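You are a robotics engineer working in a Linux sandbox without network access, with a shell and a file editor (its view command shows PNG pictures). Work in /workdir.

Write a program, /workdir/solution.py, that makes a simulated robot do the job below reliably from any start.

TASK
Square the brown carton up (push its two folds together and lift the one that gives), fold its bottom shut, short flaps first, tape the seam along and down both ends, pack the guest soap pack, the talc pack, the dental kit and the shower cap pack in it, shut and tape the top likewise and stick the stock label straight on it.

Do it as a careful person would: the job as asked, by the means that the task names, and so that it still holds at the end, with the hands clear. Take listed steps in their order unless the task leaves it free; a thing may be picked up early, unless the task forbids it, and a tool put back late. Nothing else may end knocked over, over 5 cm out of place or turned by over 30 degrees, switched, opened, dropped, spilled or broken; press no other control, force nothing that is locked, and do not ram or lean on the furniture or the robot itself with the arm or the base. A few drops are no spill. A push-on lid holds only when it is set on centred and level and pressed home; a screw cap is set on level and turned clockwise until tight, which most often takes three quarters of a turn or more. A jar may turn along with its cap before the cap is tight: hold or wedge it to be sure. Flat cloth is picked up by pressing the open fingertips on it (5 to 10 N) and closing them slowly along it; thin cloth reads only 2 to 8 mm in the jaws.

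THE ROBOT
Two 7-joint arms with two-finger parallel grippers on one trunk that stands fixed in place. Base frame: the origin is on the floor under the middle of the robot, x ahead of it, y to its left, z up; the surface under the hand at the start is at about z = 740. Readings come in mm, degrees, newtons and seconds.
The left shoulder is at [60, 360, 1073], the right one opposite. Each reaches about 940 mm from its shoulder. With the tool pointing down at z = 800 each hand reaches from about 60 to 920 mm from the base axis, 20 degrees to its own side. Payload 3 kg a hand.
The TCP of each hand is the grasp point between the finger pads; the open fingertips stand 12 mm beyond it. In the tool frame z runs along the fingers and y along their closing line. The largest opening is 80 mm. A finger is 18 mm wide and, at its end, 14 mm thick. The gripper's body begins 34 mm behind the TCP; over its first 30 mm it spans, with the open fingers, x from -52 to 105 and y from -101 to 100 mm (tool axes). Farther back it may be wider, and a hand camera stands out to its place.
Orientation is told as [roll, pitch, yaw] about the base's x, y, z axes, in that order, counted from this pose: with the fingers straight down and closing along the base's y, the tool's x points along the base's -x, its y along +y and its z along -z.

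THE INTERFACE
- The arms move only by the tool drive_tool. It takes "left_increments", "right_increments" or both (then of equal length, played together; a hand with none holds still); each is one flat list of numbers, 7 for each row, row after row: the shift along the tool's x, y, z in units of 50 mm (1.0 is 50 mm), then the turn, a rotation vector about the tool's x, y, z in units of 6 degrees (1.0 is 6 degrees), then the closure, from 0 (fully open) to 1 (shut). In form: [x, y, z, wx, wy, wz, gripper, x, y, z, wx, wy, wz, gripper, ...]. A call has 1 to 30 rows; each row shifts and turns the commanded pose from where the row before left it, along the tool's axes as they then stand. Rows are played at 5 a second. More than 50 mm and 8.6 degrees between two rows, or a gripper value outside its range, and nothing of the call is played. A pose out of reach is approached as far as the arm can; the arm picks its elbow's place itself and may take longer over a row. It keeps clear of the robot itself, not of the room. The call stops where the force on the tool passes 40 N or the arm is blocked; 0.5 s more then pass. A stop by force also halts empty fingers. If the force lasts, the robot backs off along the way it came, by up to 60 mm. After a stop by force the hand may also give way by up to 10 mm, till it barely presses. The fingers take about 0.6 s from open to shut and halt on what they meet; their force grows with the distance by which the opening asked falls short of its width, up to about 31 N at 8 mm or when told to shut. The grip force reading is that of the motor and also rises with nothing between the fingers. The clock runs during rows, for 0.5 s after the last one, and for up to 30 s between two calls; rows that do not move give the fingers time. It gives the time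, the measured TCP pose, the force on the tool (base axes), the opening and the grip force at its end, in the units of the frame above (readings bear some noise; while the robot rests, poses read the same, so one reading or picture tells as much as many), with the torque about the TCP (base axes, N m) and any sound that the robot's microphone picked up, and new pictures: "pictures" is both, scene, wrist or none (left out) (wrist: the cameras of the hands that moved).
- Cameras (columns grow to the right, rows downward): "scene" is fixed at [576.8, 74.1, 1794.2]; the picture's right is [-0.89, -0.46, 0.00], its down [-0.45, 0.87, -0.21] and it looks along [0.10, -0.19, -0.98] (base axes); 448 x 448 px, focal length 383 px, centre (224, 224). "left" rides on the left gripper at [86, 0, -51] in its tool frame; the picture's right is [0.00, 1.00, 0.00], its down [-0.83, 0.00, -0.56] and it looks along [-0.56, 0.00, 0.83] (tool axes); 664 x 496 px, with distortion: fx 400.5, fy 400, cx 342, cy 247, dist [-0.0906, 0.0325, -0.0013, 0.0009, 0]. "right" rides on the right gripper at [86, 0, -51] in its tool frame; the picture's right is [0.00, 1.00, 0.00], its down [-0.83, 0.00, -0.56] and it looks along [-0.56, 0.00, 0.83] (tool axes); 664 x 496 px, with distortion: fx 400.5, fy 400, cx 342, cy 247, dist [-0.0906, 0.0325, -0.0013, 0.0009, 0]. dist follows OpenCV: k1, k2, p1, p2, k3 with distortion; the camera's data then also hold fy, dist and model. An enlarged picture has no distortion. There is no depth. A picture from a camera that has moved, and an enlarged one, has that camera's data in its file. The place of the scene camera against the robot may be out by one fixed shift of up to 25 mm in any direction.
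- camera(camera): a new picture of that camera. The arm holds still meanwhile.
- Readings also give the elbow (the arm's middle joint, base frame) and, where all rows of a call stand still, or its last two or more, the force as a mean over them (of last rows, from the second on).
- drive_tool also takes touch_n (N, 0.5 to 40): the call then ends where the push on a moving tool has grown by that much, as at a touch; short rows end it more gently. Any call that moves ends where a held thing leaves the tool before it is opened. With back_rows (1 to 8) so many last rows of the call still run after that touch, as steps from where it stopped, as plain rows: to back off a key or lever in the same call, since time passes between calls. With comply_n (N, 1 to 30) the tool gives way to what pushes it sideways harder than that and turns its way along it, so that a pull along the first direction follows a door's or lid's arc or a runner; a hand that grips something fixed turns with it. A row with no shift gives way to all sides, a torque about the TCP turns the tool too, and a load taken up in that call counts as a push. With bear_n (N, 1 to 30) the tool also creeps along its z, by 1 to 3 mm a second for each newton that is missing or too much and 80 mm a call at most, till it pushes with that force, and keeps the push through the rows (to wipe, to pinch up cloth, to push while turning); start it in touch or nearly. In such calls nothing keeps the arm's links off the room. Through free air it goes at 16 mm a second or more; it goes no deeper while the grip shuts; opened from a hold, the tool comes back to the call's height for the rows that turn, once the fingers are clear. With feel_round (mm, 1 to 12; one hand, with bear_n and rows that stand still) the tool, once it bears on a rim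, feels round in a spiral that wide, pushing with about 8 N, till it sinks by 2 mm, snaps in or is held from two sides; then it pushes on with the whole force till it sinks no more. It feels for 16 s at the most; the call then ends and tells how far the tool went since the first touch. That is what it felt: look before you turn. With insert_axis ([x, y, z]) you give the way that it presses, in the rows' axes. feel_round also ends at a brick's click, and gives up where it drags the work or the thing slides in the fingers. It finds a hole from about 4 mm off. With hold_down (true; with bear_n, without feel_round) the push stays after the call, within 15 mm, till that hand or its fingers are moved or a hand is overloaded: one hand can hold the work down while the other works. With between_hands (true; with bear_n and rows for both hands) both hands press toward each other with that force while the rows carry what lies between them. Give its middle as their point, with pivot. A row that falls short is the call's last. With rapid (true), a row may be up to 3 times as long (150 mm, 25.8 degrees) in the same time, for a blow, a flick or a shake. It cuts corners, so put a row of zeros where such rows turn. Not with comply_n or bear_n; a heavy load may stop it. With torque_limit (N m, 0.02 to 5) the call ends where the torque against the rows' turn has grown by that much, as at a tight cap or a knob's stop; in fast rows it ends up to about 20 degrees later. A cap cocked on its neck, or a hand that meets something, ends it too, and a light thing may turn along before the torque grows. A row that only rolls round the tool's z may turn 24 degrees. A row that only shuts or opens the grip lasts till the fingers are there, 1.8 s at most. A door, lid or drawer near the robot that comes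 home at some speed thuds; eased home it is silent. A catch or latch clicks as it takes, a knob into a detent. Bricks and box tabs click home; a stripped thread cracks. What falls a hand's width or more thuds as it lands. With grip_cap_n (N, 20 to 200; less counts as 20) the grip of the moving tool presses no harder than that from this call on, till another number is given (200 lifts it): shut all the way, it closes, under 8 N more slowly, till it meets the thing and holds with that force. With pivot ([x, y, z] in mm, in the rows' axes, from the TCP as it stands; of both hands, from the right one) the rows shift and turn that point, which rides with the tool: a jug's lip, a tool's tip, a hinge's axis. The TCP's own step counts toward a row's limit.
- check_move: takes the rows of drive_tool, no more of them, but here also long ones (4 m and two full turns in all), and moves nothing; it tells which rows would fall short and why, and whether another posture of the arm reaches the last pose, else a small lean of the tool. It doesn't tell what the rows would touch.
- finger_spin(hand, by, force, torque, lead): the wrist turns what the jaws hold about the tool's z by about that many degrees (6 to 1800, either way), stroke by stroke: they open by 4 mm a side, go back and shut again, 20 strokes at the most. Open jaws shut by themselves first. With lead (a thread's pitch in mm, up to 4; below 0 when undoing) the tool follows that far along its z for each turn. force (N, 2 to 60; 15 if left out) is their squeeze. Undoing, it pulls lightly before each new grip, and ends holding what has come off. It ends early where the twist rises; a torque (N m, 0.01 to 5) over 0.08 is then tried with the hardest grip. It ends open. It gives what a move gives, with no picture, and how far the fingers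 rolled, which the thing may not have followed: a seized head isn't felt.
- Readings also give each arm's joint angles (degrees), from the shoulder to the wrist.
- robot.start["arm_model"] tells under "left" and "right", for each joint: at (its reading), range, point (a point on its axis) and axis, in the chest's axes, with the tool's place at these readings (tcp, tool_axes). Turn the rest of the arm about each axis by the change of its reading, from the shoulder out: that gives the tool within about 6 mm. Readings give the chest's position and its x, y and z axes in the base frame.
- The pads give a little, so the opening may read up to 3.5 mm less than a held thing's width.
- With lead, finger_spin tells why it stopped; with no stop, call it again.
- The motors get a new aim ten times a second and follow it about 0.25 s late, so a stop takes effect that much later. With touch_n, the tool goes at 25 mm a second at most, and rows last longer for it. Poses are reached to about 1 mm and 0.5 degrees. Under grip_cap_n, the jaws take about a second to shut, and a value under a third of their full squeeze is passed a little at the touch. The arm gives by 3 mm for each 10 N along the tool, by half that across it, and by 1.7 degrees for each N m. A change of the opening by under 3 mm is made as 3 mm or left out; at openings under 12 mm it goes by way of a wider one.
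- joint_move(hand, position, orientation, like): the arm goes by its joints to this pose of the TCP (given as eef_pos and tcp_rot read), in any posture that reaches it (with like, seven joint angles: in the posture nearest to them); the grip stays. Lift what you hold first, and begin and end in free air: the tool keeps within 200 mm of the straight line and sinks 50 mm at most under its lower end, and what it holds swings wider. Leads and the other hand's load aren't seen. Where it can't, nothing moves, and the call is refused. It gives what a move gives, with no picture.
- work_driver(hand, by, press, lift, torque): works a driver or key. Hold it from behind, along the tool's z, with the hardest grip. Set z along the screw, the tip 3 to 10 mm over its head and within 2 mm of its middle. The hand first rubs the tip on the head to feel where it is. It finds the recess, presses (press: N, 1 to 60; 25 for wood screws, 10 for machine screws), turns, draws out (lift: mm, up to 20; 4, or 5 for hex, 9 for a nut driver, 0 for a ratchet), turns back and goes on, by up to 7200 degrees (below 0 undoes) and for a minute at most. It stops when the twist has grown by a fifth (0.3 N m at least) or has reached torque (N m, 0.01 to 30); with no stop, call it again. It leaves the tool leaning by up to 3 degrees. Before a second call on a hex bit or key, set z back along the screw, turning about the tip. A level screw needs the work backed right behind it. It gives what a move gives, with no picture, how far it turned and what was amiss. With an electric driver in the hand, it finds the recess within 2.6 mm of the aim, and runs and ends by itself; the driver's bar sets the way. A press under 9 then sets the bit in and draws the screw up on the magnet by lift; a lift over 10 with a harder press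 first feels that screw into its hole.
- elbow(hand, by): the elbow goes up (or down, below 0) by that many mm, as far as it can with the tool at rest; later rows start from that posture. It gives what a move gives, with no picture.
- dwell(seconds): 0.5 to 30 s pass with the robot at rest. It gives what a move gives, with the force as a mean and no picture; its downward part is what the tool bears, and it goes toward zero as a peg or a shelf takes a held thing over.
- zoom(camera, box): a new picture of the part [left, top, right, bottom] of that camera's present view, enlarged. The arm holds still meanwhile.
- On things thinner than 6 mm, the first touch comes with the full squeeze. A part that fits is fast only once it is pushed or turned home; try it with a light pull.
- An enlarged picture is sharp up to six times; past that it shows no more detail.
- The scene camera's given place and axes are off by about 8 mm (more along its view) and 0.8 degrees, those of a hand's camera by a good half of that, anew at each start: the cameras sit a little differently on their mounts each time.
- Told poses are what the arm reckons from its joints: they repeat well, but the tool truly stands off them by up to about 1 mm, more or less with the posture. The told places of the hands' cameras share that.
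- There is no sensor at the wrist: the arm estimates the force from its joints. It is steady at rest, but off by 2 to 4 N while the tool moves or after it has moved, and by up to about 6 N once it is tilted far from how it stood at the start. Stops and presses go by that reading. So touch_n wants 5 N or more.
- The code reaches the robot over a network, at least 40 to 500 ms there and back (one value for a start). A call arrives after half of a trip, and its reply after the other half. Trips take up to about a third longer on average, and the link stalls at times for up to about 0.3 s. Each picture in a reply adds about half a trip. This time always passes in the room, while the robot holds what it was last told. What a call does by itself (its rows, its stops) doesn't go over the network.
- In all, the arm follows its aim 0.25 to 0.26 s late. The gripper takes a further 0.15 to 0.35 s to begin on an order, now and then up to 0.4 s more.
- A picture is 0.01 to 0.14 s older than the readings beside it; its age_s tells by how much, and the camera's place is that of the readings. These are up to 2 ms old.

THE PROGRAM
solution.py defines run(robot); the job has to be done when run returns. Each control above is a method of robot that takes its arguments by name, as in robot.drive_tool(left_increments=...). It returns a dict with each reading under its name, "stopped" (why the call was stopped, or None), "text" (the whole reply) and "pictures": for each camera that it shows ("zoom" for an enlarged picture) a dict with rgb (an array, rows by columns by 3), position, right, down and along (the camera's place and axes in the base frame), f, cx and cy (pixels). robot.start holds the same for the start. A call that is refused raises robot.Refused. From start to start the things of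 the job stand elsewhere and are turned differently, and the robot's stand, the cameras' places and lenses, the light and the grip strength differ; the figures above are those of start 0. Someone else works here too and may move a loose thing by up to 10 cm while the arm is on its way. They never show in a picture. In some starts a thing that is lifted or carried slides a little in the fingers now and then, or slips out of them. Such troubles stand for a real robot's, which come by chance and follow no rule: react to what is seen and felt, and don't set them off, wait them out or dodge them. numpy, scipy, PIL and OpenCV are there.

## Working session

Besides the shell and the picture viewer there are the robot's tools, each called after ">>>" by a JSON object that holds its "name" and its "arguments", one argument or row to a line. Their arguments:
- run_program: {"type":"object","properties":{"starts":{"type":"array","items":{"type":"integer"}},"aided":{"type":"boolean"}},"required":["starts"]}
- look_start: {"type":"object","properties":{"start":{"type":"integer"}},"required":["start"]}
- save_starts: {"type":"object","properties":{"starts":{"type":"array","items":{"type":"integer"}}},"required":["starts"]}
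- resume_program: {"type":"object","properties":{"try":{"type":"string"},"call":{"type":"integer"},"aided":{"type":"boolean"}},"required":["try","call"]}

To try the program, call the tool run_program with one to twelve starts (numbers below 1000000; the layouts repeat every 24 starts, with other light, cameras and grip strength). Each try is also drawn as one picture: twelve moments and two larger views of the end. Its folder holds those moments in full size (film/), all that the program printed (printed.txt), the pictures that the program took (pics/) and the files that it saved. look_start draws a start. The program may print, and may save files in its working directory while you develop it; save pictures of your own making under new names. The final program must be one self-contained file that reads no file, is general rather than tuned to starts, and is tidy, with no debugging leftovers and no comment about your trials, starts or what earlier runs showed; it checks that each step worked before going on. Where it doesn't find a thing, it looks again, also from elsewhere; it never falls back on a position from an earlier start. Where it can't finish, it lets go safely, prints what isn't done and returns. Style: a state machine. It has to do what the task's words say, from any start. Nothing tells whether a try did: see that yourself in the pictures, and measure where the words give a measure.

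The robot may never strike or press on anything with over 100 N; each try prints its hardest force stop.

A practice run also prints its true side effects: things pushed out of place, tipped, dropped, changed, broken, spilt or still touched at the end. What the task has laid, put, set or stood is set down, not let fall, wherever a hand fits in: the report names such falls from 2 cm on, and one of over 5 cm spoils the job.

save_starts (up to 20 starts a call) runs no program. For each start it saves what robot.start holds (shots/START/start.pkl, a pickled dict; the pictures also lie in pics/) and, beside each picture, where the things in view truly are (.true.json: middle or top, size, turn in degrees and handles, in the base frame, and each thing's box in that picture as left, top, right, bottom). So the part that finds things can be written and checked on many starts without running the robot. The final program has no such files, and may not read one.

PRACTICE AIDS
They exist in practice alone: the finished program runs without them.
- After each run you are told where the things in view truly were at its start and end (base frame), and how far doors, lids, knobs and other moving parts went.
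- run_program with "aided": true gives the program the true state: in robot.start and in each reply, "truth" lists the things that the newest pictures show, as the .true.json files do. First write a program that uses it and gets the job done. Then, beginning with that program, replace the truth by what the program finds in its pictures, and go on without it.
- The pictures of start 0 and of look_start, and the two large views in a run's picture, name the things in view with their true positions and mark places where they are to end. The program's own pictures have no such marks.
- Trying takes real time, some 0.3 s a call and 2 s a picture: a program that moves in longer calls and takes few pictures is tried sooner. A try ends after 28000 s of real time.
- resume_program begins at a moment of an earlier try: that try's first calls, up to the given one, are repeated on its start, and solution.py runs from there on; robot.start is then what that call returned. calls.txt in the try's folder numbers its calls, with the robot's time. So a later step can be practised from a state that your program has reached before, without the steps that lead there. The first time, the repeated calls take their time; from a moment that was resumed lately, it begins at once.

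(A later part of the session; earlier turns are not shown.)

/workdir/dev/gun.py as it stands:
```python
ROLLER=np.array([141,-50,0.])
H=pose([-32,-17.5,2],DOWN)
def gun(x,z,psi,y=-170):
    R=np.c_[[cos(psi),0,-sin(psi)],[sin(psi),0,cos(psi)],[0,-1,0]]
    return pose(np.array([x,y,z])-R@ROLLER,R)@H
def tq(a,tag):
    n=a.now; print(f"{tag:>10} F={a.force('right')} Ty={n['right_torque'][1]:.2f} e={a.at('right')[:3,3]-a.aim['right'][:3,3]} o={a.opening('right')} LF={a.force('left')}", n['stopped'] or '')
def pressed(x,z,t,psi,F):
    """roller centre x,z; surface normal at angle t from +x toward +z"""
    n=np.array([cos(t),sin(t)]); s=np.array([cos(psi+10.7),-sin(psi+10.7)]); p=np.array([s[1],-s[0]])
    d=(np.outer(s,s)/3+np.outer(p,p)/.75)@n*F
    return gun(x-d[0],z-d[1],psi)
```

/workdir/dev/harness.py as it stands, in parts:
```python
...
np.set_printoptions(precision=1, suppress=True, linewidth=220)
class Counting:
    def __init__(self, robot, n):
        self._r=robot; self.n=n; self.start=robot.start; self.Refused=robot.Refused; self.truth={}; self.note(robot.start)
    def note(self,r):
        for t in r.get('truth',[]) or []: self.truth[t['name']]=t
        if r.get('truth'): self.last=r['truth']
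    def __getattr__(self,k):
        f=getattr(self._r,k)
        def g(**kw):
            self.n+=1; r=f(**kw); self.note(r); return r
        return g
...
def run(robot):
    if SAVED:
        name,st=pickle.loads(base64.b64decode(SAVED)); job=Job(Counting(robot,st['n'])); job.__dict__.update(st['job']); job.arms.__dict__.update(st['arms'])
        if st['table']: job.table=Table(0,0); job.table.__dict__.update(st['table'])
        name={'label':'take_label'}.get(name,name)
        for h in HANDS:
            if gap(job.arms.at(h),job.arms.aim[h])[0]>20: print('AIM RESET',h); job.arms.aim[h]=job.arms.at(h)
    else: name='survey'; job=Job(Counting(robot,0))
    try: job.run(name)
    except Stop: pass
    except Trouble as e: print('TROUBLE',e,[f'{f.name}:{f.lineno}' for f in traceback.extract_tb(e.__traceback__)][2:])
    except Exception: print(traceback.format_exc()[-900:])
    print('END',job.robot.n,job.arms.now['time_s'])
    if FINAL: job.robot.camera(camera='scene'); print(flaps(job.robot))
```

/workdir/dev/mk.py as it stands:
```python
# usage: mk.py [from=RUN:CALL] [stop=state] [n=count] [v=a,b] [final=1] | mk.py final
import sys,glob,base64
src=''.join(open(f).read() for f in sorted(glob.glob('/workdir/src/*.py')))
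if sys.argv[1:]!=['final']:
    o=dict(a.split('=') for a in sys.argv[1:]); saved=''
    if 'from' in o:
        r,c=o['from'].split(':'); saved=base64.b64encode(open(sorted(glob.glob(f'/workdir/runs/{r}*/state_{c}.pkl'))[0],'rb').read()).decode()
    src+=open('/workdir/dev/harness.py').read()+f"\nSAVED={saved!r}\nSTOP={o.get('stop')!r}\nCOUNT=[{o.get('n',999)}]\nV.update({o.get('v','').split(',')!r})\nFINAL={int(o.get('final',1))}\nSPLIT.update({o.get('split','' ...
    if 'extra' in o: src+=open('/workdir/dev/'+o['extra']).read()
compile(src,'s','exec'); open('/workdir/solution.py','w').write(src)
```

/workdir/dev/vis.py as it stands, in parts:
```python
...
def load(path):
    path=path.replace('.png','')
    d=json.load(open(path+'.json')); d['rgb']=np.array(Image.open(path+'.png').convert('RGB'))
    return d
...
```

>>> {"name": "run_program", "arguments": {
  "starts": [0,13,16],
  "aided": true
}}

```text
start 0: the program ran to its end; ended at 161 s after 74 calls; force stops 0; side effects: none; picture: runs/070_start0/film.png
truly, at the start (base frame, mm): brown carton middle [736.0, -215.0, 742.0], turned -87.0 degrees; guest soap pack middle [600.0, 36.0, 756.0], turned -112.0 degrees; brown carton inside top [692.0, -217.0, 818.0], turned -87.0 degrees; talc pack middle [702.0, 232.0, 757.0], turned 49.0 degrees; dental kit middle [717.0, -20.0, 754.0], turned -122.0 degrees; shower cap pack middle [586.0, 151.0, 754.0], turned 29.0 degrees; stock label middle [843.0, 124.0, 815.0], turned -56.0 degrees; brown carton left bottom flap middle [649.0, -185.0, 748.0], turned to 0.0 degrees (shut 90.0, open 0.0); brown carton front bottom flap middle [647.0, -220.0, 742.0], turned to 0.0 degrees (shut 90.0, open 0.0); brown carton back bottom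 flap middle [656.0, -370.0, 751.0], turned to 0.0 degrees (shut 90.0, open 0.0); brown carton left wall middle [734.0, -180.0, 748.0], turned to 2.0 degrees (shut 90.0, open 0.0); brown carton right bottom flap middle [662.0, -404.0, 744.0], turned to -0.0 degrees (shut 90.0, open 0.0); brown carton back wall middle [745.0, -364.0, 751.0], turned to 178.0 degrees (shut 90.0, open 0.0); label feeder middle [865.0, 139.0, 777.0], turned -56.0 degrees; brown carton left top flap middle [819.0, -175.0, 748.0], turned to 0.0 degrees (shut 90.0, open 0.0); brown carton front top flap middle [825.0, -209.0, 742.0], turned to 0.0 degrees (shut 90.0, open 0.0)
truly, at the end (base frame, mm): brown carton middle [583.0, -195.0, 866.0], turned -89.0 degrees; guest soap pack middle [593.0, 280.0, 756.0], turned -150.0 degrees; brown carton inside top [660.0, -194.0, 911.0], turned -89.0 degrees; talc pack middle [702.0, 232.0, 757.0], turned 49.0 degrees; dental kit middle [793.0, 340.0, 754.0], turned 180.0 degrees; shower cap pack middle [586.0, 151.0, 754.0], turned 29.0 degrees; stock label middle [843.0, 124.0, 815.0], turned -56.0 degrees; brown carton right bottom flap middle [661.0, -306.0, 951.0], turned to 0.0 degrees (shut 90.0, open 0.0); brown carton left bottom flap middle [659.0, -82.0, 951.0], turned to 0.0 degrees (shut 90.0, open 0.0); brown carton right wall middle [661.0, -306.0, 866.0], turned to 89.9 degrees (shut 90.0, open 0.0); brown carton left wall middle [659.0, -82.0, 866.0], turned to 89.9 degrees (shut 90.0, open 0.0); brown carton back bottom flap middle [737.0, -194.0, 955.0], turned to 0.0 degrees (shut 90.0, open 0.0); brown carton front bottom flap middle [583.0, -195.0, 955.0], turned to 0.1 degrees (shut 90.0, open 0.0); brown carton back wall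 middle [737.0, -194.0, 866.0], turned to 90.1 degrees (shut 90.0, open 0.0); brown carton right top flap middle [661.0, -306.0, 782.0], turned to -0.0 degrees (shut 90.0, open 0.0); brown carton left top flap middle [659.0, -82.0, 782.0], turned to 0.0 degrees (shut 90.0, open 0.0)
truly, parts that move: brown carton left bottom flap turns from 90 (shut) to 0 (open) degrees: 0 at the start, 0 to 0 on the way, 0 at the end; brown carton front bottom flap turns from 90 (shut) to 0 (open) degrees: 0 at the start, 0 to 0.1 on the way, 0.1 at the end; brown carton back bottom flap turns from 90 (shut) to 0 (open) degrees: 0 at the start, 0 to 0 on the way, 0 at the end; brown carton left wall turns from 90 (shut) to 0 (open) degrees: 2 at the start, 2 to 135 on the way, 89.9 at the end; brown carton right bottom flap turns from 90 (shut) to 0 (open) degrees: -0 at the start, -0 to -0 on the way, 0 at the end; brown carton back wall turns from 90 (shut) to 0 (open) degrees: 178 at the start, 45 to 178 on the way, 90.1 at the end; brown carton left top flap turns from 90 (shut) to 0 (open) degrees: 0 at the start, 0 to 0 on the way, 0 at the end; brown carton front top flap turns from 90 (shut) to 0 (open) degrees: 0 at the start, 0 to 0.1 on the way, 0.1 at the end
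[survey 0]    front 517.0 left 441.0 Q [ 657. -170.] W [ 667. -140.] 0; brown  [-0.7 -0.1] 0.9 blue t [1.7 0.9] 0.3 stock  [-1.4 -2. ] -1.0 talc p [-1.  -3.2] -0.9 guest  [-1.5 -1.4] -0.1 shower [-1.5 -2.4] -0.4 dental [-1.6 -1.4] -0.2
[clear_space 6][clear_space 16][clear_space 26][drag 26]  C [ 737. -214.] 3 s=0.56 e=[1.5 0.9] 0.2 W=2 B[0 -0 . .] T[0 -0 . 0] t0
[drag 38]  C [ 660. -172.] 0 s=0.56 e=[1.  0.5] 0.3 W=2 B[0 0 . 0] T[0 -0 . .] t0
[square 41][set_walls 49][stand_up 63]  C [ 659. -194.] 1 s=0.41  W=92.2 B[0 0 . 0] T[0 -0 . 0] 

    #73 L p=[ 691.    1. 1044.] e=[0. 0. 0.] F=[-0.8 -1.6  1.3] o=47.9 R p=[ 694. -382. 1023.] e=[0. 0. 0.] F=[ 1.8 -4.1 -3.1] o=47.9  left hand out of reach, approached as far as the arm can: row 5 (row 5: joint 7 at its end (1 is at the shoulder); short by 6.0 mm and 0.0 degrees) / right hand out of reach, approached as far as the arm can: row 5 (row 5: joint 7 at its end (1 is at the shoulTROUBLE a hand cannot reach its place ['g:1382', 'stand_up:1046', 'travel:486', '_sgo:1325', '_vgo:1315', 'go:477']
END 73 160.8
W=89.9 B[0 0 0 0] T[0 -0 . .] t90

start 13: the program ran to its end; ended at 270 s after 117 calls; force stops 0; side effects: none; picture: runs/070_start13/film.png
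truly, at the start (base frame, mm): brown carton middle [710.0, -209.0, 742.0], turned -76.0 degrees; guest soap pack middle [509.0, 207.0, 756.0], turned -33.0 degrees; brown carton inside top [667.0, -220.0, 818.0], turned -76.0 degrees; talc pack middle [645.0, 209.0, 757.0], turned -112.0 degrees; dental kit middle [650.0, 11.0, 754.0], turned -108.0 degrees; shower cap pack middle [761.0, 169.0, 754.0], turned -52.0 degrees; stock label middle [768.0, 42.0, 815.0], turned -95.0 degrees; brown carton left bottom flap middle [620.0, -196.0, 748.0], turned to 0.0 degrees (shut 90.0, open 0.0); brown carton front bottom flap middle [624.0, -231.0, 742.0], turned to 0.0 degrees (shut 90.0, open 0.0); brown carton left wall middle [702.0, -175.0, 748.0], turned to 2.0 degrees (shut 90.0, open 0.0); brown carton back bottom flap middle [660.0, -376.0, 751.0], turned to 0.0 degrees (shut 90.0, open 0.0); brown carton back wall middle [746.0, -355.0, 751.0], turned to 178.0 degrees (shut 90.0, open 0.0); brown carton left top flap middle [784.0, -155.0, 748.0], turned to 0.0 degrees (shut 90.0, open 0.0); brown carton front top flap middle [797.0, -188.0, 742.0], turned to 0.0 degrees (shut 90.0, open 0.0); brown carton back top flap middle [833.0, -334.0, 751.0], turned to 0.0 degrees (shut 90.0, open 0.0); label feeder middle [794.0, 40.0, 777.0], turned -95.0 degrees
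truly, at the end (base frame, mm): brown carton middle [545.0, -176.0, 866.0], turned -165.0 degrees; guest soap pack middle [509.0, 207.0, 756.0], turned -33.0 degrees; brown carton inside top [564.0, -250.0, 911.0], turned -165.0 degrees; talc pack middle [645.0, 209.0, 757.0], turned -112.0 degrees; dental kit middle [575.0, 99.0, 754.0], turned 180.0 degrees; shower cap pack middle [756.0, 199.0, 754.0], turned -121.0 degrees; stock label middle [768.0, 42.0, 815.0], turned -95.0 degrees; brown carton right bottom flap middle [492.0, -270.0, 915.0], turned to 87.5 degrees (shut 90.0, open 0.0); brown carton front bottom flap middle [551.0, -200.0, 945.0], turned to 42.3 degrees (shut 90.0, open 0.0); brown carton back bottom flap middle [574.0, -300.0, 946.0], turned to 41.8 degrees (shut 90.0, open 0.0); brown carton right wall middle [455.0, -279.0, 866.0], turned to 88.7 degrees (shut 90.0, open 0.0); brown carton left bottom flap middle [634.0, -231.0, 915.0], turned to 87.9 degrees (shut 90.0, open 0.0); brown carton back wall middle [581.0, -325.0, 866.0], turned to 91.3 degrees (shut 90.0, open 0.0); brown carton right top flap middle [455.0, -278.0, 782.0], turned to -0.0 degrees (shut 90.0, open 0.0); brown carton left wall middle [671.0, -222.0, 866.0], turned to 88.7 degrees (shut 90.0, open 0.0); brown carton front top flap middle [545.0, -176.0, 778.0], turned to 0.9 degrees (shut 90.0, open 0.0)
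truly, parts that move: brown carton left bottom flap turns from 90 (shut) to 0 (open) degrees: 0 at the start, 0 to 144.9 on the way, 87.9 at the end; brown carton front bottom flap turns from 90 (shut) to 0 (open) degrees: 0 at the start, -0.1 to 83.9 on the way, 42.3 at the end; brown carton left wall turns from 90 (shut) to 0 (open) degrees: 2 at the start, 2 to 135 on the way, 88.7 at the end; brown carton back bottom flap turns from 90 (shut) to 0 (open) degrees: 0 at the start, 0 to 83.2 on the way, 41.8 at the end; brown carton back wall turns from 90 (shut) to 0 (open) degrees: 178 at the start, 45 to 178 on the way, 91.3 at the end; brown carton left top flap turns from 90 (shut) to 0 (open) degrees: 0 at the start, 0 to 0 on the way, 0 at the end; brown carton front top flap turns from 90 (shut) to 0 (open) degrees: 0 at the start, 0 to 0.9 on the way, 0.9 at the end; brown carton back top flap turns from 90 (shut) to 0 (open) degrees: 0 at the start, 0 to 1.1 on the way, 0.6 at the end
[survey 0]    front 421.0 left 447.0 Q [ 531. -210.] W [ 561. -250.] 15; brown  [3.8 2.2] 0.3 blue t [6.1 1.6] -0.2 stock  [2.6 3.2] 0.5 talc p [1.2 2.1] 0.5 guest  [0.3 1.6] 1.3 shower [1.5 2.4] 0.3 dental [0.9 3.7] -0.0
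[clear_space 6][clear_space 16][clear_space 26][clear_space 36][drag 36]  C [ 712. -210.] 14 s=0.58 e=[ 1.5 -0.6] 0.0 W=2 B[0 -0 . .] T[0 -0 . .] t0
[drag 49]  C [ 532. -208.] 3 s=0.54 e=[-0.3  0.5] -0.2 W=2 B[0 0 . 0] T[0 -0 . .] t0
[square 52][set_walls 60][stand_up 76]  C [ 532. -208.] 3 s=0.50  W=92.2 B[0 0 0 0] T[0 -0 . 0] 
[fold_short 86]  C [ 535. -211.] 4 s=0.57 e=[ 2.9 -1.6] 1.3 W=90.8 B[0 0 0 0] T[0 -0 0 .] t90
[turn_carton 96]  C [ 535. -214.] 5 s=0.56 e=[ 2.1 -2. ] 1.6 W=90.3 B[88 86 0 0] T[0 -0 . .] t90
[fold_long 105]  C [ 564. -249.] 15 s=0.60 e=[1.7 0.6] 0.0 W=88.7 B[88 . -0 0] T[. . 0 1] t90

    #116 L p=[ 480. -260. 1031.] e=[0. 0. 0.] F=[ 1.1 -1.1 -1.9] o=79.8 R p=[ 615. -569. 1060.] e=[0. 0. 0.] F=[-0.3  0.3  0.3] o=80.0  left hand out of reach, approached as far as the arm can: row 12 (row 12: the arm would meet the other arm; short by 13.0 mm and 5.0 degrees)TROUBLE a hand cannot reach its place ['g:1382', 'fold_long:1112', 'travel:486', '_sgo:1325', '_vgo:1315', 'go:477']
END 116 270.1
W=88.7 B[88 88 42 42] T[. -0 1 .] t90

start 16: the program ran to its end; ended at 391 s after 161 calls; force stops 0; side effects: none; picture: runs/070_start16/film.png
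truly, at the start (base frame, mm): brown carton middle [479.0, -172.0, 742.0], turned -107.0 degrees; guest soap pack middle [416.0, 75.0, 756.0], turned 44.0 degrees; brown carton inside top [437.0, -159.0, 818.0], turned -107.0 degrees; talc pack middle [543.0, 147.0, 757.0], turned -74.0 degrees; dental kit middle [680.0, -105.0, 754.0], turned -58.0 degrees; shower cap pack middle [638.0, 232.0, 754.0], turned 30.0 degrees; stock label middle [648.0, 53.0, 815.0], turned -84.0 degrees; brown carton back top flap middle [520.0, -342.0, 751.0], turned to 0.0 degrees (shut 90.0, open 0.0); brown carton back wall middle [435.0, -315.0, 751.0], turned to 178.0 degrees (shut 90.0, open 0.0); brown carton right top flap middle [506.0, -374.0, 744.0], turned to -0.0 degrees (shut 90.0, open 0.0); brown carton right wall middle [425.0, -349.0, 744.0], turned to 2.0 degrees (shut 90.0, open 0.0); brown carton front top flap middle [564.0, -198.0, 742.0], turned to 0.0 degrees (shut 90.0, open 0.0); label feeder middle [674.0, 55.0, 777.0], turned -84.0 degrees; brown carton left top flap middle [571.0, -164.0, 748.0], turned to 0.0 degrees (shut 90.0, open 0.0); brown carton back bottom flap middle [350.0, -289.0, 751.0], turned to 0.0 degrees (shut 90.0, open 0.0); brown carton left wall middle [490.0, -139.0, 748.0], turned to 2.0 degrees (shut 90.0, open 0.0)
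truly, at the end (base frame, mm): brown carton middle [447.0, -189.0, 866.0], turned -154.0 degrees; brown carton inside top [481.0, -258.0, 911.0], turned -154.0 degrees; talc pack middle [543.0, 147.0, 757.0], turned -74.0 degrees; stock label middle [648.0, 53.0, 815.0], turned -84.0 degrees; brown carton back bottom flap middle [495.0, -294.0, 917.0], turned to 90.1 degrees (shut 90.0, open 0.0); brown carton front bottom flap middle [463.0, -224.0, 917.0], turned to 90.3 degrees (shut 90.0, open 0.0); brown carton back wall middle [512.0, -329.0, 866.0], turned to 91.4 degrees (shut 90.0, open 0.0); brown carton right bottom flap middle [413.0, -292.0, 913.0], turned to 90.0 degrees (shut 90.0, open 0.0); brown carton left bottom flap middle [545.0, -226.0, 913.0], turned to 90.0 degrees (shut 90.0, open 0.0); brown carton left wall middle [579.0, -210.0, 866.0], turned to 88.6 degrees (shut 90.0, open 0.0); brown carton right wall middle [379.0, -309.0, 866.0], turned to 88.6 degrees (shut 90.0, open 0.0); brown carton back top flap middle [511.0, -328.0, 778.0], turned to 0.7 degrees (shut 90.0, open 0.0); brown carton front top flap middle [447.0, -190.0, 778.0], turned to 1.3 degrees (shut 90.0, open 0.0); blue tape gun middle [546.0, -589.0, 769.0], turned 9.0 degrees; brown carton left top flap middle [579.0, -210.0, 782.0], turned to 0.0 degrees (shut 90.0, open 0.0); brown carton right top flap middle [379.0, -308.0, 782.0], turned to -0.0 degrees (shut 90.0, open 0.0)
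truly, parts that move: brown carton back top flap turns from 90 (shut) to 0 (open) degrees: 0 at the start, 0 to 1.4 on the way, 0.7 at the end; brown carton back wall turns from 90 (shut) to 0 (open) degrees: 178 at the start, 45 to 178 on the way, 91.4 at the end; brown carton right top flap turns from 90 (shut) to 0 (open) degrees: -0 at the start, -0 to -0 on the way, -0 at the end; brown carton right wall turns from 90 (shut) to 0 (open) degrees: 2 at the start, 2 to 135 on the way, 88.6 at the end; brown carton front top flap turns from 90 (shut) to 0 (open) degrees: 0 at the start, 0 to 1.3 on the way, 1.3 at the end; brown carton left top flap turns from 90 (shut) to 0 (open) degrees: 0 at the start, 0 to 0 on the way, 0 at the end; brown carton back bottom flap turns from 90 (shut) to 0 (open) degrees: 0 at the start, 0 to 90.3 on the way, 90.1 at the end; brown carton left wall turns from 90 (shut) to 0 (open) degrees: 2 at the start, 2 to 135 on the way, 88.6 at the end
[survey 0]    front 322.0 left 444.0 Q [ 452. -170.] W [ 482. -260.] 25; brown  [-0.3  1.2] -0.7 blue t [3.1 0.5] -0.8 stock  [0.7 0.4] -0.7 talc p [-0.5 -0.2] -0.1 guest  [-1.3  0.7] -0.4 shower [-2.   0.7] -0.5 dental [ 0.  -0.7] 0.0
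[clear_space 6][clear_space 16][clear_space 26][drag 26]  C [ 478. -171.] -17 s=0.56 e=[-1.3  0.7] -0.1 W=2 B[0 -0 . 0] T[0 -0 . .] t0
[drag 37]  C [ 458. -169.] -1 s=0.60 e=[-1.   0.7] -0.4 W=2 B[0 0 . .] T[0 -0 . 0] t0
[square 40][set_walls 48][stand_up 64]  C [ 459. -167.] -1 s=0.43  W=92.3 B[0 0 . 0] T[0 -0 . 0] 
[fold_short 74]  C [ 460. -163.] -3 s=0.57 e=[0.7 4.6] -1.3 W=89.8 B[0 0 0 0] T[0 -0 . .] t90
[turn_carton 84]  C [ 461. -158.] -3 s=0.58 e=[1.7 4.3] -1.6 W=87.7 B[87 86 0 0] T[0 -0 . .] t90
[fold_long 93]  C [ 476. -262.] 25 s=0.52 e=[-1.9  0.7] -0.5 W=87.9 B[87 86 -0 0] T[. . 0 0] t90
[take_gun 111][tape 117][put_gun_back 152][flip 156]  C [ 481. -260.] 27 s=0.50 e=[ 2.3 -1.2] 0.9 W=88.6 B[90 90 90 90] T[. . 1 1] t90

    #160 L p=[ 402. -103. 1026.] e=[0. 0. 0.] F=[-1.2 -4.   5.1] o=59.7 R p=[ 557. -416. 1022.] e=[0. 0. 0.] F=[ 1.7 -1.6  0.1] o=60.0  left hand out of reach, approached as far as the arm can: row 12 (row 12: joint 2, 7 at its end (1 is at the shoulder); short by 5.0 mm and 8.0 degrees)TROUBLE a hand cannot reach its place ['g:1382', 'flip:1129', 'travel:486', '_sgo:1325', '_vgo:1315', 'go:477']
END 160 390.4
W=88.6 B[90 90 90 90] T[. . 1 1] t90
```

```bash
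cd /workdir; cat dev/kin.py; cat dev/k2.py | head -40; python3 - <<'E'
import pickle
s=pickle.load(open('/workdir/shots/0/start.pkl','rb'))
m=s['arm_model']
for h in m:
    print(h); 
    for k,v in (m[h].items() if isinstance(m[h],dict) else enumerate(m[h])): print(' ',k,v)
E
grep -h "out of reach" runs/070_*/printed.txt | cut -c100-700
```

```text
import pickle, numpy as np, sys
sys.path.insert(0,'/workdir/dev')
from lib import *
_d=pickle.load(open('/workdir/shots/0/start.pkl','rb'))
CH=np.array(_d['chest position'])
class Arm:
    def __init__(s,h):
        m=_d['arm_model'][h]; s.at=np.array(m['at']); s.rng=np.array(m['range']); s.pt=np.array(m['point'])+CH; s.ax=np.array([unit(a) for a in m['axis']])
        U,_,V=np.linalg.svd(np.array(m['tool_axes']).T); s.T0=pose(np.array(m['tcp'])+CH,U@V)
    def fk(s,q):
        T=np.eye(4); P=[];A=[]
        for i in range(7):
            P.append(apply(T,s.pt[i])); A.append(T[:3,:3]@s.ax[i])
            R=turn(s.ax[i],q[i]-s.at[i]); T=T@pose(s.pt[i]-R@s.pt[i],R)
        return T@s.T0,np.array(P),np.array(A)
    def ik(s,G,q,n=60,null=0.05):
        q=np.array(q,float); mid=s.rng.mean(1); half=(s.rng[:,1]-s.rng[:,0])/2
        for it in range(n):
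            T,P,A=s.fk(q)
            e=np.r_[(G[:3,3]-T[:3,3])/300,Rot.from_matrix(G[:3,:3]@T[:3,:3].T).as_rotvec()]
            J=np.r_[np.cross(A,T[:3,3]-P).T/300,A.T]
            Ji=J.T@np.linalg.inv(J@J.T+1e-3*np.eye(6))
            if np.linalg.norm(e)>.3: e*=.3/np.linalg.norm(e)
            g=-((q-mid)/half)**3
            dq=Ji@e+(null if it<n-15 else 0)*(np.eye(7)-np.linalg.pinv(J)@J)@g
            q=np.clip(q+np.degrees(dq),s.rng[:,0],s.rng[:,1]); q[3]=max(q[3],28)
        T,P,A=s.fk(q)
        return q,gap(T,G),P
    def follow(s,path,q=None,show=True):
        q=s.at if q is None else q; T=s.fk(q)[0]; out=[]
        for G in path:
            d,a=gap(T,G); n=int(max(d/60,a/15))+1
            for i in range(n): q,e,P=s.ik(blend(T,G,(i+1)/n),q,n=22 if i<n-1 else 40)
            T=G; out.append((q,e,P))
            if show: print(np.round(q).astype(int),'err %.0f %.0f'%e,'elbow',P[3].round(),'wrist',P[5].round())
        return out
ARM={h:Arm(h) for h in HANDS}
if __name__=='__main__':
    np.set_printoptions(suppress=True,linewidth=200)
    for h,sg in (('left',1),('right',-1)):
        for x in (450,550,650,750):
            print(h,x)
            ARM[h].follow([pose([x,sg*110,820],axes([0,-sg,0],[-np.sin(r),0,np.cos(r)])) for r in np.radians([90,45,0,-45,-90,0,90,135,180])])
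from kin import *
np.set_printoptions(suppress=True,linewidth=200)
sin=lambda d: math.sin(math.radians(d)); cos=lambda d: math.cos(math.radians(d))
exec(open('gun.py').read())
A=ARM['right']
for W,phi in (((601,-164),0),((490,-170),25),((490,-100),10),((480,-250),30),((520,-200),20),((640,-130),0),((640,-130),-10),((640,-200),-5),((700,-100),-15),((700,-170),-15),((660,-170),-10),((660,-170),-20)):
    F=pose([*W,0],turn(EZ,phi)); o=f'{W} {phi}'
    for Z in (845,921):
        path=[pose([650,-500,1000],DOWN),F@gun(135,Z+60,90,-150),F@gun(135,Z+10,90,0),F@gun(135,Z-47,90,0),F@gun(0,Z+10,75,0),F@gun(-124,Z+17,38,0),F@gun(-135,Z-47,33,0)]
        r=A.follow(path,show=False)
        for k in (2,3,5,6):
            G=path[k]; d=np.linalg.norm(G[:3,3]-207*G[:3,2]-SHOULDER['right']); o+=f' | {d:.0f} j4={r[k][0][3]:.0f} e{r[k][1][0]:.0f}'
    print(o)
left
  at [5.45, 7.24, 5.28, 116.62, -0.79, 56.22, 11.13]
  range [[-164.0, 164.0], [-99.0, 99.0], [-164.0, 164.0], [6.0, 174.0], [-164.0, 164.0], [-33.0, 179.0], [-209.0, 119.0]]
  point [[60.0, 360.0, 0.0], [60.0, 360.0, 0.0], [99.7, 356.2, 313.5], [180.1, 340.9, 303.1], [538.3, 271.6, 157.9], [538.3, 271.6, 157.9], [624.6, 254.6, 50.8]]
  axis [[0.0, 0.0, -1.0], [0.095, 0.9955, 0.0], [-0.1255, 0.012, -0.992], [0.1854, 0.9826, -0.0116], [-0.8151, 0.1604, 0.5567], [0.193, 0.9812, -0.0002], [0.0008, 0.0, 1.0]]
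  slides [False, False, False, False, False, False, False]
  tcp [624.5, 254.6, -49.2]
  tool_axes [[-1.0, -0.0001, 0.0008], [-0.0001, 1.0, 0.0], [-0.0008, 0.0, -1.0]]
right
  at [9.07, -5.24, 5.29, 135.15, 0.72, 50.0, 13.86]
  range [[-164.0, 164.0], [-99.0, 99.0], [-164.0, 164.0], [6.0, 174.0], [-164.0, 164.0], [-33.0, 179.0], [-209.0, 119.0]]
  point [[60.0, -360.0, 0.0], [60.0, -360.0, 0.0], [31.5, -364.6, 314.7], [111.1, -344.1, 322.2], [448.0, -259.6, 139.0], [448.0, -259.6, 139.0], [533.6, -238.3, 32.1]]
  axis [[0.0, 0.0, 1.0], [-0.1577, 0.9875, 0.0], [-0.0902, -0.0144, 0.9958], [-0.2477, 0.9688, -0.0084], [0.7442, 0.1847, -0.6419], [-0.2399, 0.9708, 0.0012], [0.0009, 0.0015, -1.0]]
  slides [False, False, False, False, False, False, False]
  tcp [533.6, -238.1, -67.9]
  tool_axes [[-1.0, -0.0003, -0.0009], [-0.0003, 1.0, 0.0015], [0.0009, 0.0015, -1.0]]
. 0. 0.] F=[ 1.8 -4.1 -3.1] o=47.9  left hand out of reach, approached as far as the arm can: row 5 (row 5: joint 7 at its end (1 is at the shoulder); short by 6.0 mm and 0.0 degrees) / right hand out of reach, approached as far as the arm can: row 5 (row 5: joint 7 at its end (1 is at the shoulTROUBLE a hand cannot reach its place ['g:1382', 'stand_up:1046', 'travel:486', '_sgo:1325', '_vgo:1315', 'go:477']
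0. 0. 0.] F=[-0.3  0.3  0.3] o=80.0  left hand out of reach, approached as far as the arm can: row 12 (row 12: the arm would meet the other arm; short by 13.0 mm and 5.0 degrees)TROUBLE a hand cannot reach its place ['g:1382', 'fold_long:1112', 'travel:486', '_sgo:1325', '_vgo:1315', 'go:477']
0. 0. 0.] F=[ 1.7 -1.6  0.1] o=60.0  left hand out of reach, approached as far as the arm can: row 12 (row 12: joint 2, 7 at its end (1 is at the shoulder); short by 5.0 mm and 8.0 degrees)TROUBLE a hand cannot reach its place ['g:1382', 'flip:1129', 'travel:486', '_sgo:1325', '_vgo:1315', 'go:477']
```

```bash
cd /workdir; python3 - <<'E'
p='dev/harness.py'; s=open(p).read()
s=s.replace("self.n+=1; r=f(**kw); self.note(r); return r","self.n+=1; r=f(**kw); self.note(r); LOG.append((self.n,CUR[0],k,kw,{a:b for a,b in r.items() if a not in ('pictures','truth')})); return r")
s=s.replace("class Counting:","LOG=[]\nclass Counting:")
s=s.replace("    print('END',job.robot.n","    pickle.dump(({a:b for a,b in robot.start.items() if a not in ('pictures','truth')},LOG),open('log.pkl','wb'))\n    print('END',job.robot.n")
open(p,'w').write(s)
E
python3 dev/mk.py
```

```text
(no output)
```

>>> {"name": "run_program", "arguments": {
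  "starts": [22],
  "aided": true
}}

```text
start 22: the program ran to its end; ended at 864 s after 385 calls; force stops 0; side effects: none; picture: runs/071_start22/film.png
truly, at the start (base frame, mm): brown carton middle [670.0, -75.0, 742.0], turned -90.0 degrees; guest soap pack middle [564.0, 201.0, 756.0], turned -179.0 degrees; brown carton inside top [625.0, -75.0, 818.0], turned -90.0 degrees; talc pack middle [767.0, 280.0, 757.0], turned -146.0 degrees; dental kit middle [708.0, 109.0, 754.0], turned 79.0 degrees; shower cap pack middle [610.0, 302.0, 754.0], turned 86.0 degrees; stock label middle [795.0, 150.0, 815.0], turned -90.0 degrees; brown carton back bottom flap middle [581.0, -225.0, 751.0], turned to 0.0 degrees (shut 90.0, open 0.0); brown carton back wall middle [670.0, -225.0, 751.0], turned to 178.0 degrees (shut 90.0, open 0.0); brown carton front bottom flap middle [581.0, -75.0, 742.0], turned to 0.0 degrees (shut 90.0, open 0.0); brown carton back top flap middle [759.0, -225.0, 751.0], turned to 0.0 degrees (shut 90.0, open 0.0); brown carton left bottom flap middle [585.0, -40.0, 748.0], turned to 0.0 degrees (shut 90.0, open 0.0); brown carton left wall middle [670.0, -40.0, 748.0], turned to 2.0 degrees (shut 90.0, open 0.0); brown carton front top flap middle [759.0, -75.0, 742.0], turned to 0.0 degrees (shut 90.0, open 0.0); brown carton left top flap middle [755.0, -40.0, 748.0], turned to 0.0 degrees (shut 90.0, open 0.0); blue tape gun middle [684.0, -486.0, 769.0], turned 10.0 degrees
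truly, at the end (base frame, mm): brown carton middle [651.0, -244.0, 792.0], turned -174.0 degrees; stock label middle [645.0, -132.0, 845.0], turned -85.0 degrees; brown carton back top flap middle [638.0, -129.0, 843.0], turned to 90.2 degrees (shut 90.0, open 0.0); brown carton front top flap middle [647.0, -206.0, 843.0], turned to 90.2 degrees (shut 90.0, open 0.0); brown carton back wall middle [635.0, -91.0, 792.0], turned to 90.7 degrees (shut 90.0, open 0.0); brown carton left top flap middle [716.0, -161.0, 839.0], turned to 89.9 degrees (shut 90.0, open 0.0); brown carton right top flap middle [570.0, -175.0, 839.0], turned to 89.9 degrees (shut 90.0, open 0.0); blue tape gun middle [688.0, -487.0, 769.0], turned 9.0 degrees; brown carton left wall middle [754.0, -157.0, 792.0], turned to 89.3 degrees (shut 90.0, open 0.0); brown carton right wall middle [532.0, -179.0, 792.0], turned to 89.3 degrees (shut 90.0, open 0.0); brown carton front bottom flap middle [647.0, -206.0, 742.0], turned to 90.0 degrees (shut 90.0, open 0.0); label feeder middle [821.0, 150.0, 777.0], turned -90.0 degrees
truly, parts that move: brown carton back bottom flap turns from 90 (shut) to 0 (open) degrees: 0 at the start, 0 to 90.3 on the way, 90 at the end; brown carton back wall turns from 90 (shut) to 0 (open) degrees: 178 at the start, 45 to 178 on the way, 90.7 at the end; brown carton front bottom flap turns from 90 (shut) to 0 (open) degrees: 0 at the start, -0.1 to 90.3 on the way, 90 at the end; brown carton back top flap turns from 90 (shut) to 0 (open) degrees: 0 at the start, -75.6 to 90.3 on the way, 90.2 at the end; brown carton left bottom flap turns from 90 (shut) to 0 (open) degrees: 0 at the start, 0 to 143 on the way, 89.7 at the end; brown carton left wall turns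 from 90 (shut) to 0 (open) degrees: 2 at the start, 2 to 135 on the way, 89.3 at the end; brown carton front top flap turns from 90 (shut) to 0 (open) degrees: 0 at the start, -74.6 to 90.3 on the way, 90.2 at the end; brown carton left top flap turns from 90 (shut) to 0 (open) degrees: 0 at the start, -75.1 to 138.7 on the way, 89.9 at the end
2.1] 1.6
[clear_space 6][clear_space 16][clear_space 26][clear_space 37][drag 37]  C [672. -75.] -0 s=0.58 e=[2.3 0.1] -0.1 W=2 B[0 -0 . .] T[0 -0 . .] t0
[drag 50]  C [ 583. -100.] 0 s=0.53 e=[0.5 0.1] 0.4 W=2 B[0 -0 . 0] T[0 -0 . .] t0
[square 53][set_walls 61][stand_up 75]  C [ 583. -116.] 0 s=0.46  W=92.2 B[0 -0 . 0] T[0 -0 . 0] 
[fold_short 85]  C [ 587. -110.] -2 s=0.54 e=[3.6 6. ] -1.0 W=90.5 B[0 -0 0 0] T[0 -0 . .] t90
[turn_carton 95]  C [ 588. -104.] -2 s=0.55 e=[4.2 5.6] -0.9 W=88.7 B[87 86 0 0] T[0 -0 . .] t90
[fold_long 104]  C [ 635. -168.] 5 s=0.54 e=[-0.8  1.4] -0.7 W=88.4 B[87 . 0 0] T[0 . 0 1] t90
[take_gun 122][tape 128][put_gun_back 162][flip 166]  C [ 641. -168.] 5 s=0.56 e=[4.5 0.4] -0.6 W=88.9 B[90 90 90 90] T[. . 0 1] t90
[splay 177]  C [ 649. -167.] 6 s=0.61 e=[4.2 0.9] 0.6 W=89 B[. . . 90] T[0 -0 0 1] t90
[turn_carton 184]  C [ 645. -169.] 6 s=0.55 e=[ 1.  -1.8] 0.9 W=89 B[. . . 90] T[0 -0 -37 -38] t90
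[splay 193]  C [ 647. -171.] 0 s=0.61 e=[ 3.2 -1.8] 1.0 W=89 B[90 90 . .] T[-0 -0 -37 -37] t90
[pack 200]  C [ 646. -174.] 0 s=0.59 e=[ 3.7 -1.7] 1.2 W=89 B[90 90 . .] T[-37 -38 -37 -37] t90
[pack 216]  C [ 646. -174.] 0 s=0.56 e=[ 3.7 -1.7] 1.4 W=89 B[90 90 . .] T[-37 -37 -37 -37] t90 tal=[-59, 9, 24]t0
[pack 232]  C [ 652. -180.] -6 s=0.57 e=[2.6 2. ] -0.6 W=89 B[. 90 . .] T[-37 -37 -36 -37] t90 tal=[-68, 8, 24]t0 gue=[5, 3, 21]t4
[pack 249]  C [ 652. -180.] -7 s=0.57 e=[3.3 1.9] -1.6 W=89 B[90 90 . .] T[-37 -37 -36 -37] t90 tal=[-68, 8, 24]t0 gue=[5, 3, 21]t4 sho=[2, 9, 51]t4
[fold_short 265]  C [ 652. -180.] -6 s=0.56 e=[3.3 1.9] -1.4 W=89 B[90 90 . .] T[-37 -37 -36 -37] t90 tal=[-68, 8, 24]t0 gue=[5, 3, 21]t4 sho=[2, 9, 51]t4 den=[-1, 10, 79]t4
[turn_carton 274]  C [ 652. -180.] -4 s=0.59 e=[ 2.2 -1.8] 1.2 W=88.9 B[90 . . .] T[84 86 -36 -37] t90 tal=[-66, 7, 24]t0 gue=[6, 3, 21]t4 sho=[2, 9, 51]t4 den=[-1, 10, 79]t4
[fold_long 283]  C [ 649. -168.] 5 s=0.57 e=[3.8 0.5] 0.1 W=88.9 B[. . . 90] T[84 86 -36 -30] t90 tal=[-67, 7, 24]t0 gue=[5, 4, 21]t4 sho=[1, 10, 51]t4 den=[-2, 10, 79]t4
[take_gun 301][tape 307][put_gun_back 339][take_label 343]  C [ 646. -168.] 5 s=0.58 e=[-0.  -0.7] -0.2 W=89.3 B[. . . 90] T[90 90 90 90] t90 tal=[-66, 6, 24]t0 gue=[6, 2, 21]t4 sho=[0, 8, 51]t4 den=[-4, 8, 79]t4
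[lay_label 355][smooth_label 371]  C [ 646. -167.] 6 s=0.52 e=[4.2 0.2] -0.1 W=89.3 B[. . . 90] T[90 90 90 90] t90 tal=[-68, 8, 24]t0 gue=[4, 3, 19]t0 sho=[-1, 9, 49]t0 den=[-4, 9, 77]t0
END 384 863.3
W=89.3 B[. . 90 .] T[90 90 90 90] t90
```

View /workdir/runs/071_start22/film.png

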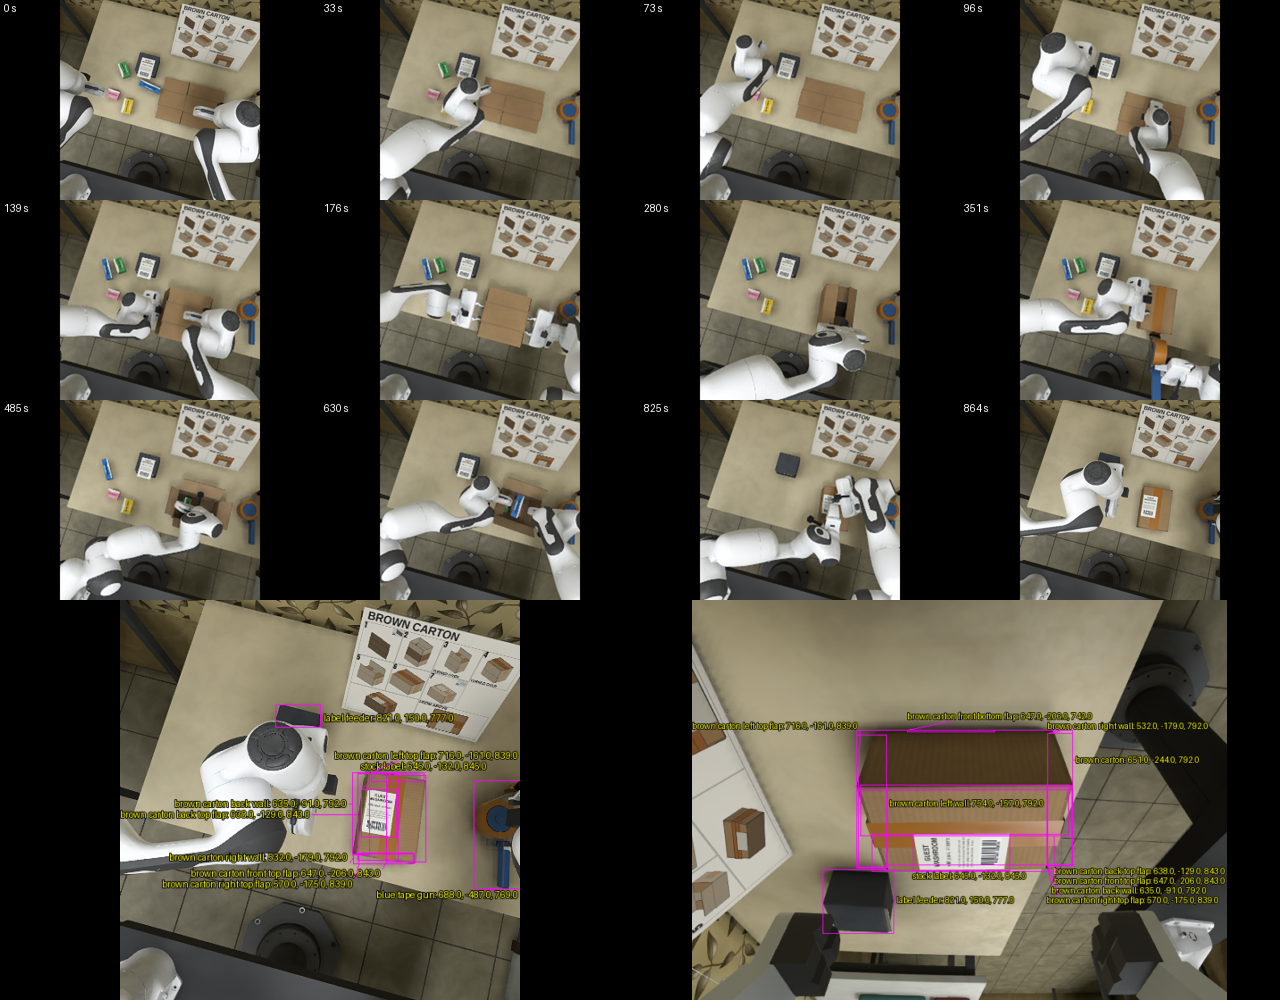

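```bash
cd /workdir/dev; python3 - <<'E'
import pickle,numpy as np
np.set_printoptions(suppress=True,linewidth=200,precision=0)
s,L=pickle.load(open('/workdir/runs/071_start22/log.pkl','rb'))
last=None
for n,st,k,kw,r in L:
    if k!='drive_tool' or st in ('tape',) : continue
    if st in ('stand_up','flip','fold_long') and n<180:
        print(n,st[:6],np.array(r['left_joint angles']).round().astype(int),np.array(r['left_elbow']).round().astype(int),np.array(r['right_joint angles']).round().astype(int),np.array(r['right_elbow']).round().astype(int))
E
```

```text
76 stand_ [-42  10  68 117   0  54 -64] [ 177  363 1378] [ 26  -3 -23 125  11  58 -93] [ 127 -363 1393]
79 stand_ [-46  47  65 125  75  50  15] [ 291  494 1262] [ 10  28 -28 122  84 109  12] [ 276 -361 1318]
80 stand_ [-34  63  54 116  72  47   5] [ 348  476 1175] [ 10  44 -23 116  89 108   2] [ 336 -346 1247]
81 stand_ [-33  64  54 115  73  46   4] [ 352  468 1170] [ 12  44 -23 117  90 107   3] [ 334 -337 1249]
82 stand_ [-27  58  50 109  76  51 101] [ 351  439 1198] [ 11  44 -23 111  92 107 100] [ 334 -339 1250]
83 stand_ [-27  58  49 108  75  51 100] [ 354  438 1192] [ 11  44 -23 110  92 107  99] [ 337 -340 1245]
84 stand_ [-30  58  50 110  73  53 101] [ 347  453 1197] [  9  45 -24 109  90 109  99] [ 340 -351 1241]
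85 stand_ [-45  35  62 119  77  60 115] [ 261  460 1310] [  8  25 -29 113  84 112 113] [ 264 -371 1328]
105 fold_l [-25  28  61 102 -18  58 -44] [ 257  373 1333] [  23   12  -30  106   18   66 -109] [ 203 -343 1366]
108 fold_l [-42  39  76 116  -7  30 -57] [ 275  444 1304] [  13   16  -26  105   46   79 -125] [ 225 -359 1355]
109 fold_l [-25  45  64 111 -10  24 -54] [ 317  400 1271] [  16   19  -22  111   50   70 -126] [ 236 -341 1348]
110 fold_l [-17  46  59 105 -11  24 -51] [ 328  366 1260] [  19   18  -20  113   51   66 -124] [ 229 -331 1351]
111 fold_l [-11  49  56 101 -12  23 -50] [ 336  345 1247] [  20   18  -18  114   53   64 -123] [ 232 -324 1348]
112 fold_l [ -7  52  53  98 -13  22 -49] [ 346  327 1227] [  23   21  -19  114   56   61 -125] [ 243 -311 1339]
113 fold_l [-17  46  60 105 -11  24 -52] [ 326  368 1262] [  20   18  -21  113   51   67 -124] [ 229 -331 1351]
114 fold_l [-46  38  79 117  -5  32 -59] [ 263  452 1312] [  11   16  -25  103   44   82 -124] [ 225 -365 1355]
115 fold_l [ 31  30  25  89 -36  57  75] [ 234  216 1308] [   1   26  -30   90   44   94 -132] [ 261 -399 1328]
116 fold_l [ 31  33  24  91 -38  52  78] [ 245  209 1296] [   1   26  -30   90   44   94 -132] [ 261 -399 1328]
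117 fold_l [ 32  34  23  92 -38  51  78] [ 246  208 1294] [   1   26  -30   90   44   94 -132] [ 261 -399 1328]
118 fold_l [ 32  34  23  91 -39  51  78] [ 248  206 1291] [   1   26  -30   90   44   94 -132] [ 261 -399 1328]
119 fold_l [ 32  35  23  92 -39  51  79] [ 249  204 1289] [   1   26  -30   90   44   94 -132] [ 261 -399 1328]
120 fold_l [ 32  35  22  92 -39  50  79] [ 250  203 1287] [   1   26  -30   90   44   94 -132] [ 261 -399 1328]
121 fold_l [ 31  36  24  92 -41  50  80] [ 255  205 1284] [   1   26  -30   90   44   94 -132] [ 261 -399 1328]
122 fold_l [ 31  37  24  92 -42  49  81] [ 257  203 1280] [   1   26  -30   90   44   94 -132] [ 261 -399 1328]
167 flip [-28  28  64 104 -19  58 -44] [ 253  378 1336] [  10   10  -16  108   15   65 -107] [ 195 -358 1370]
170 flip [-45  92  80 118 -20  10 -78] [ 341  524 1045] [  -6   37  -12  100   73  102 -140] [ 310 -402 1279]
171 flip [ -35   98   75  109   -3    8 -101] [ 359  473 1007] [  -3   46  -10  100   76   95 -148] [ 342 -389 1235]
172 flip [ -32   96   75  107    8    8 -109] [ 368  457 1021] [  -2   45   -9  100   77   94 -148] [ 341 -383 1238]
173 flip [-30  82  79 104  86   9 -63] [ 373  448 1104] [ -2  35 -10 111  87  95 -39] [ 306 -382 1286]
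174 flip [-11  63  52  99  67  19  42] [ 372  354 1170] [  6  45 -15 102  74  82  32] [ 340 -351 1240]
175 flip [-10  64  51  98  66  19  42] [ 374  353 1163] [  6  46 -14 102  75  82  31] [ 343 -351 1236]
176 flip [-14  63  52 101  68  19  40] [ 371  372 1171] [  4  47 -15 100  73  84  31] [ 346 -362 1231]
177 flip [-28  36  60 115  66  30  58] [ 285  399 1306] [  3  28 -21 102  66  94  44] [ 278 -376 1316]
```

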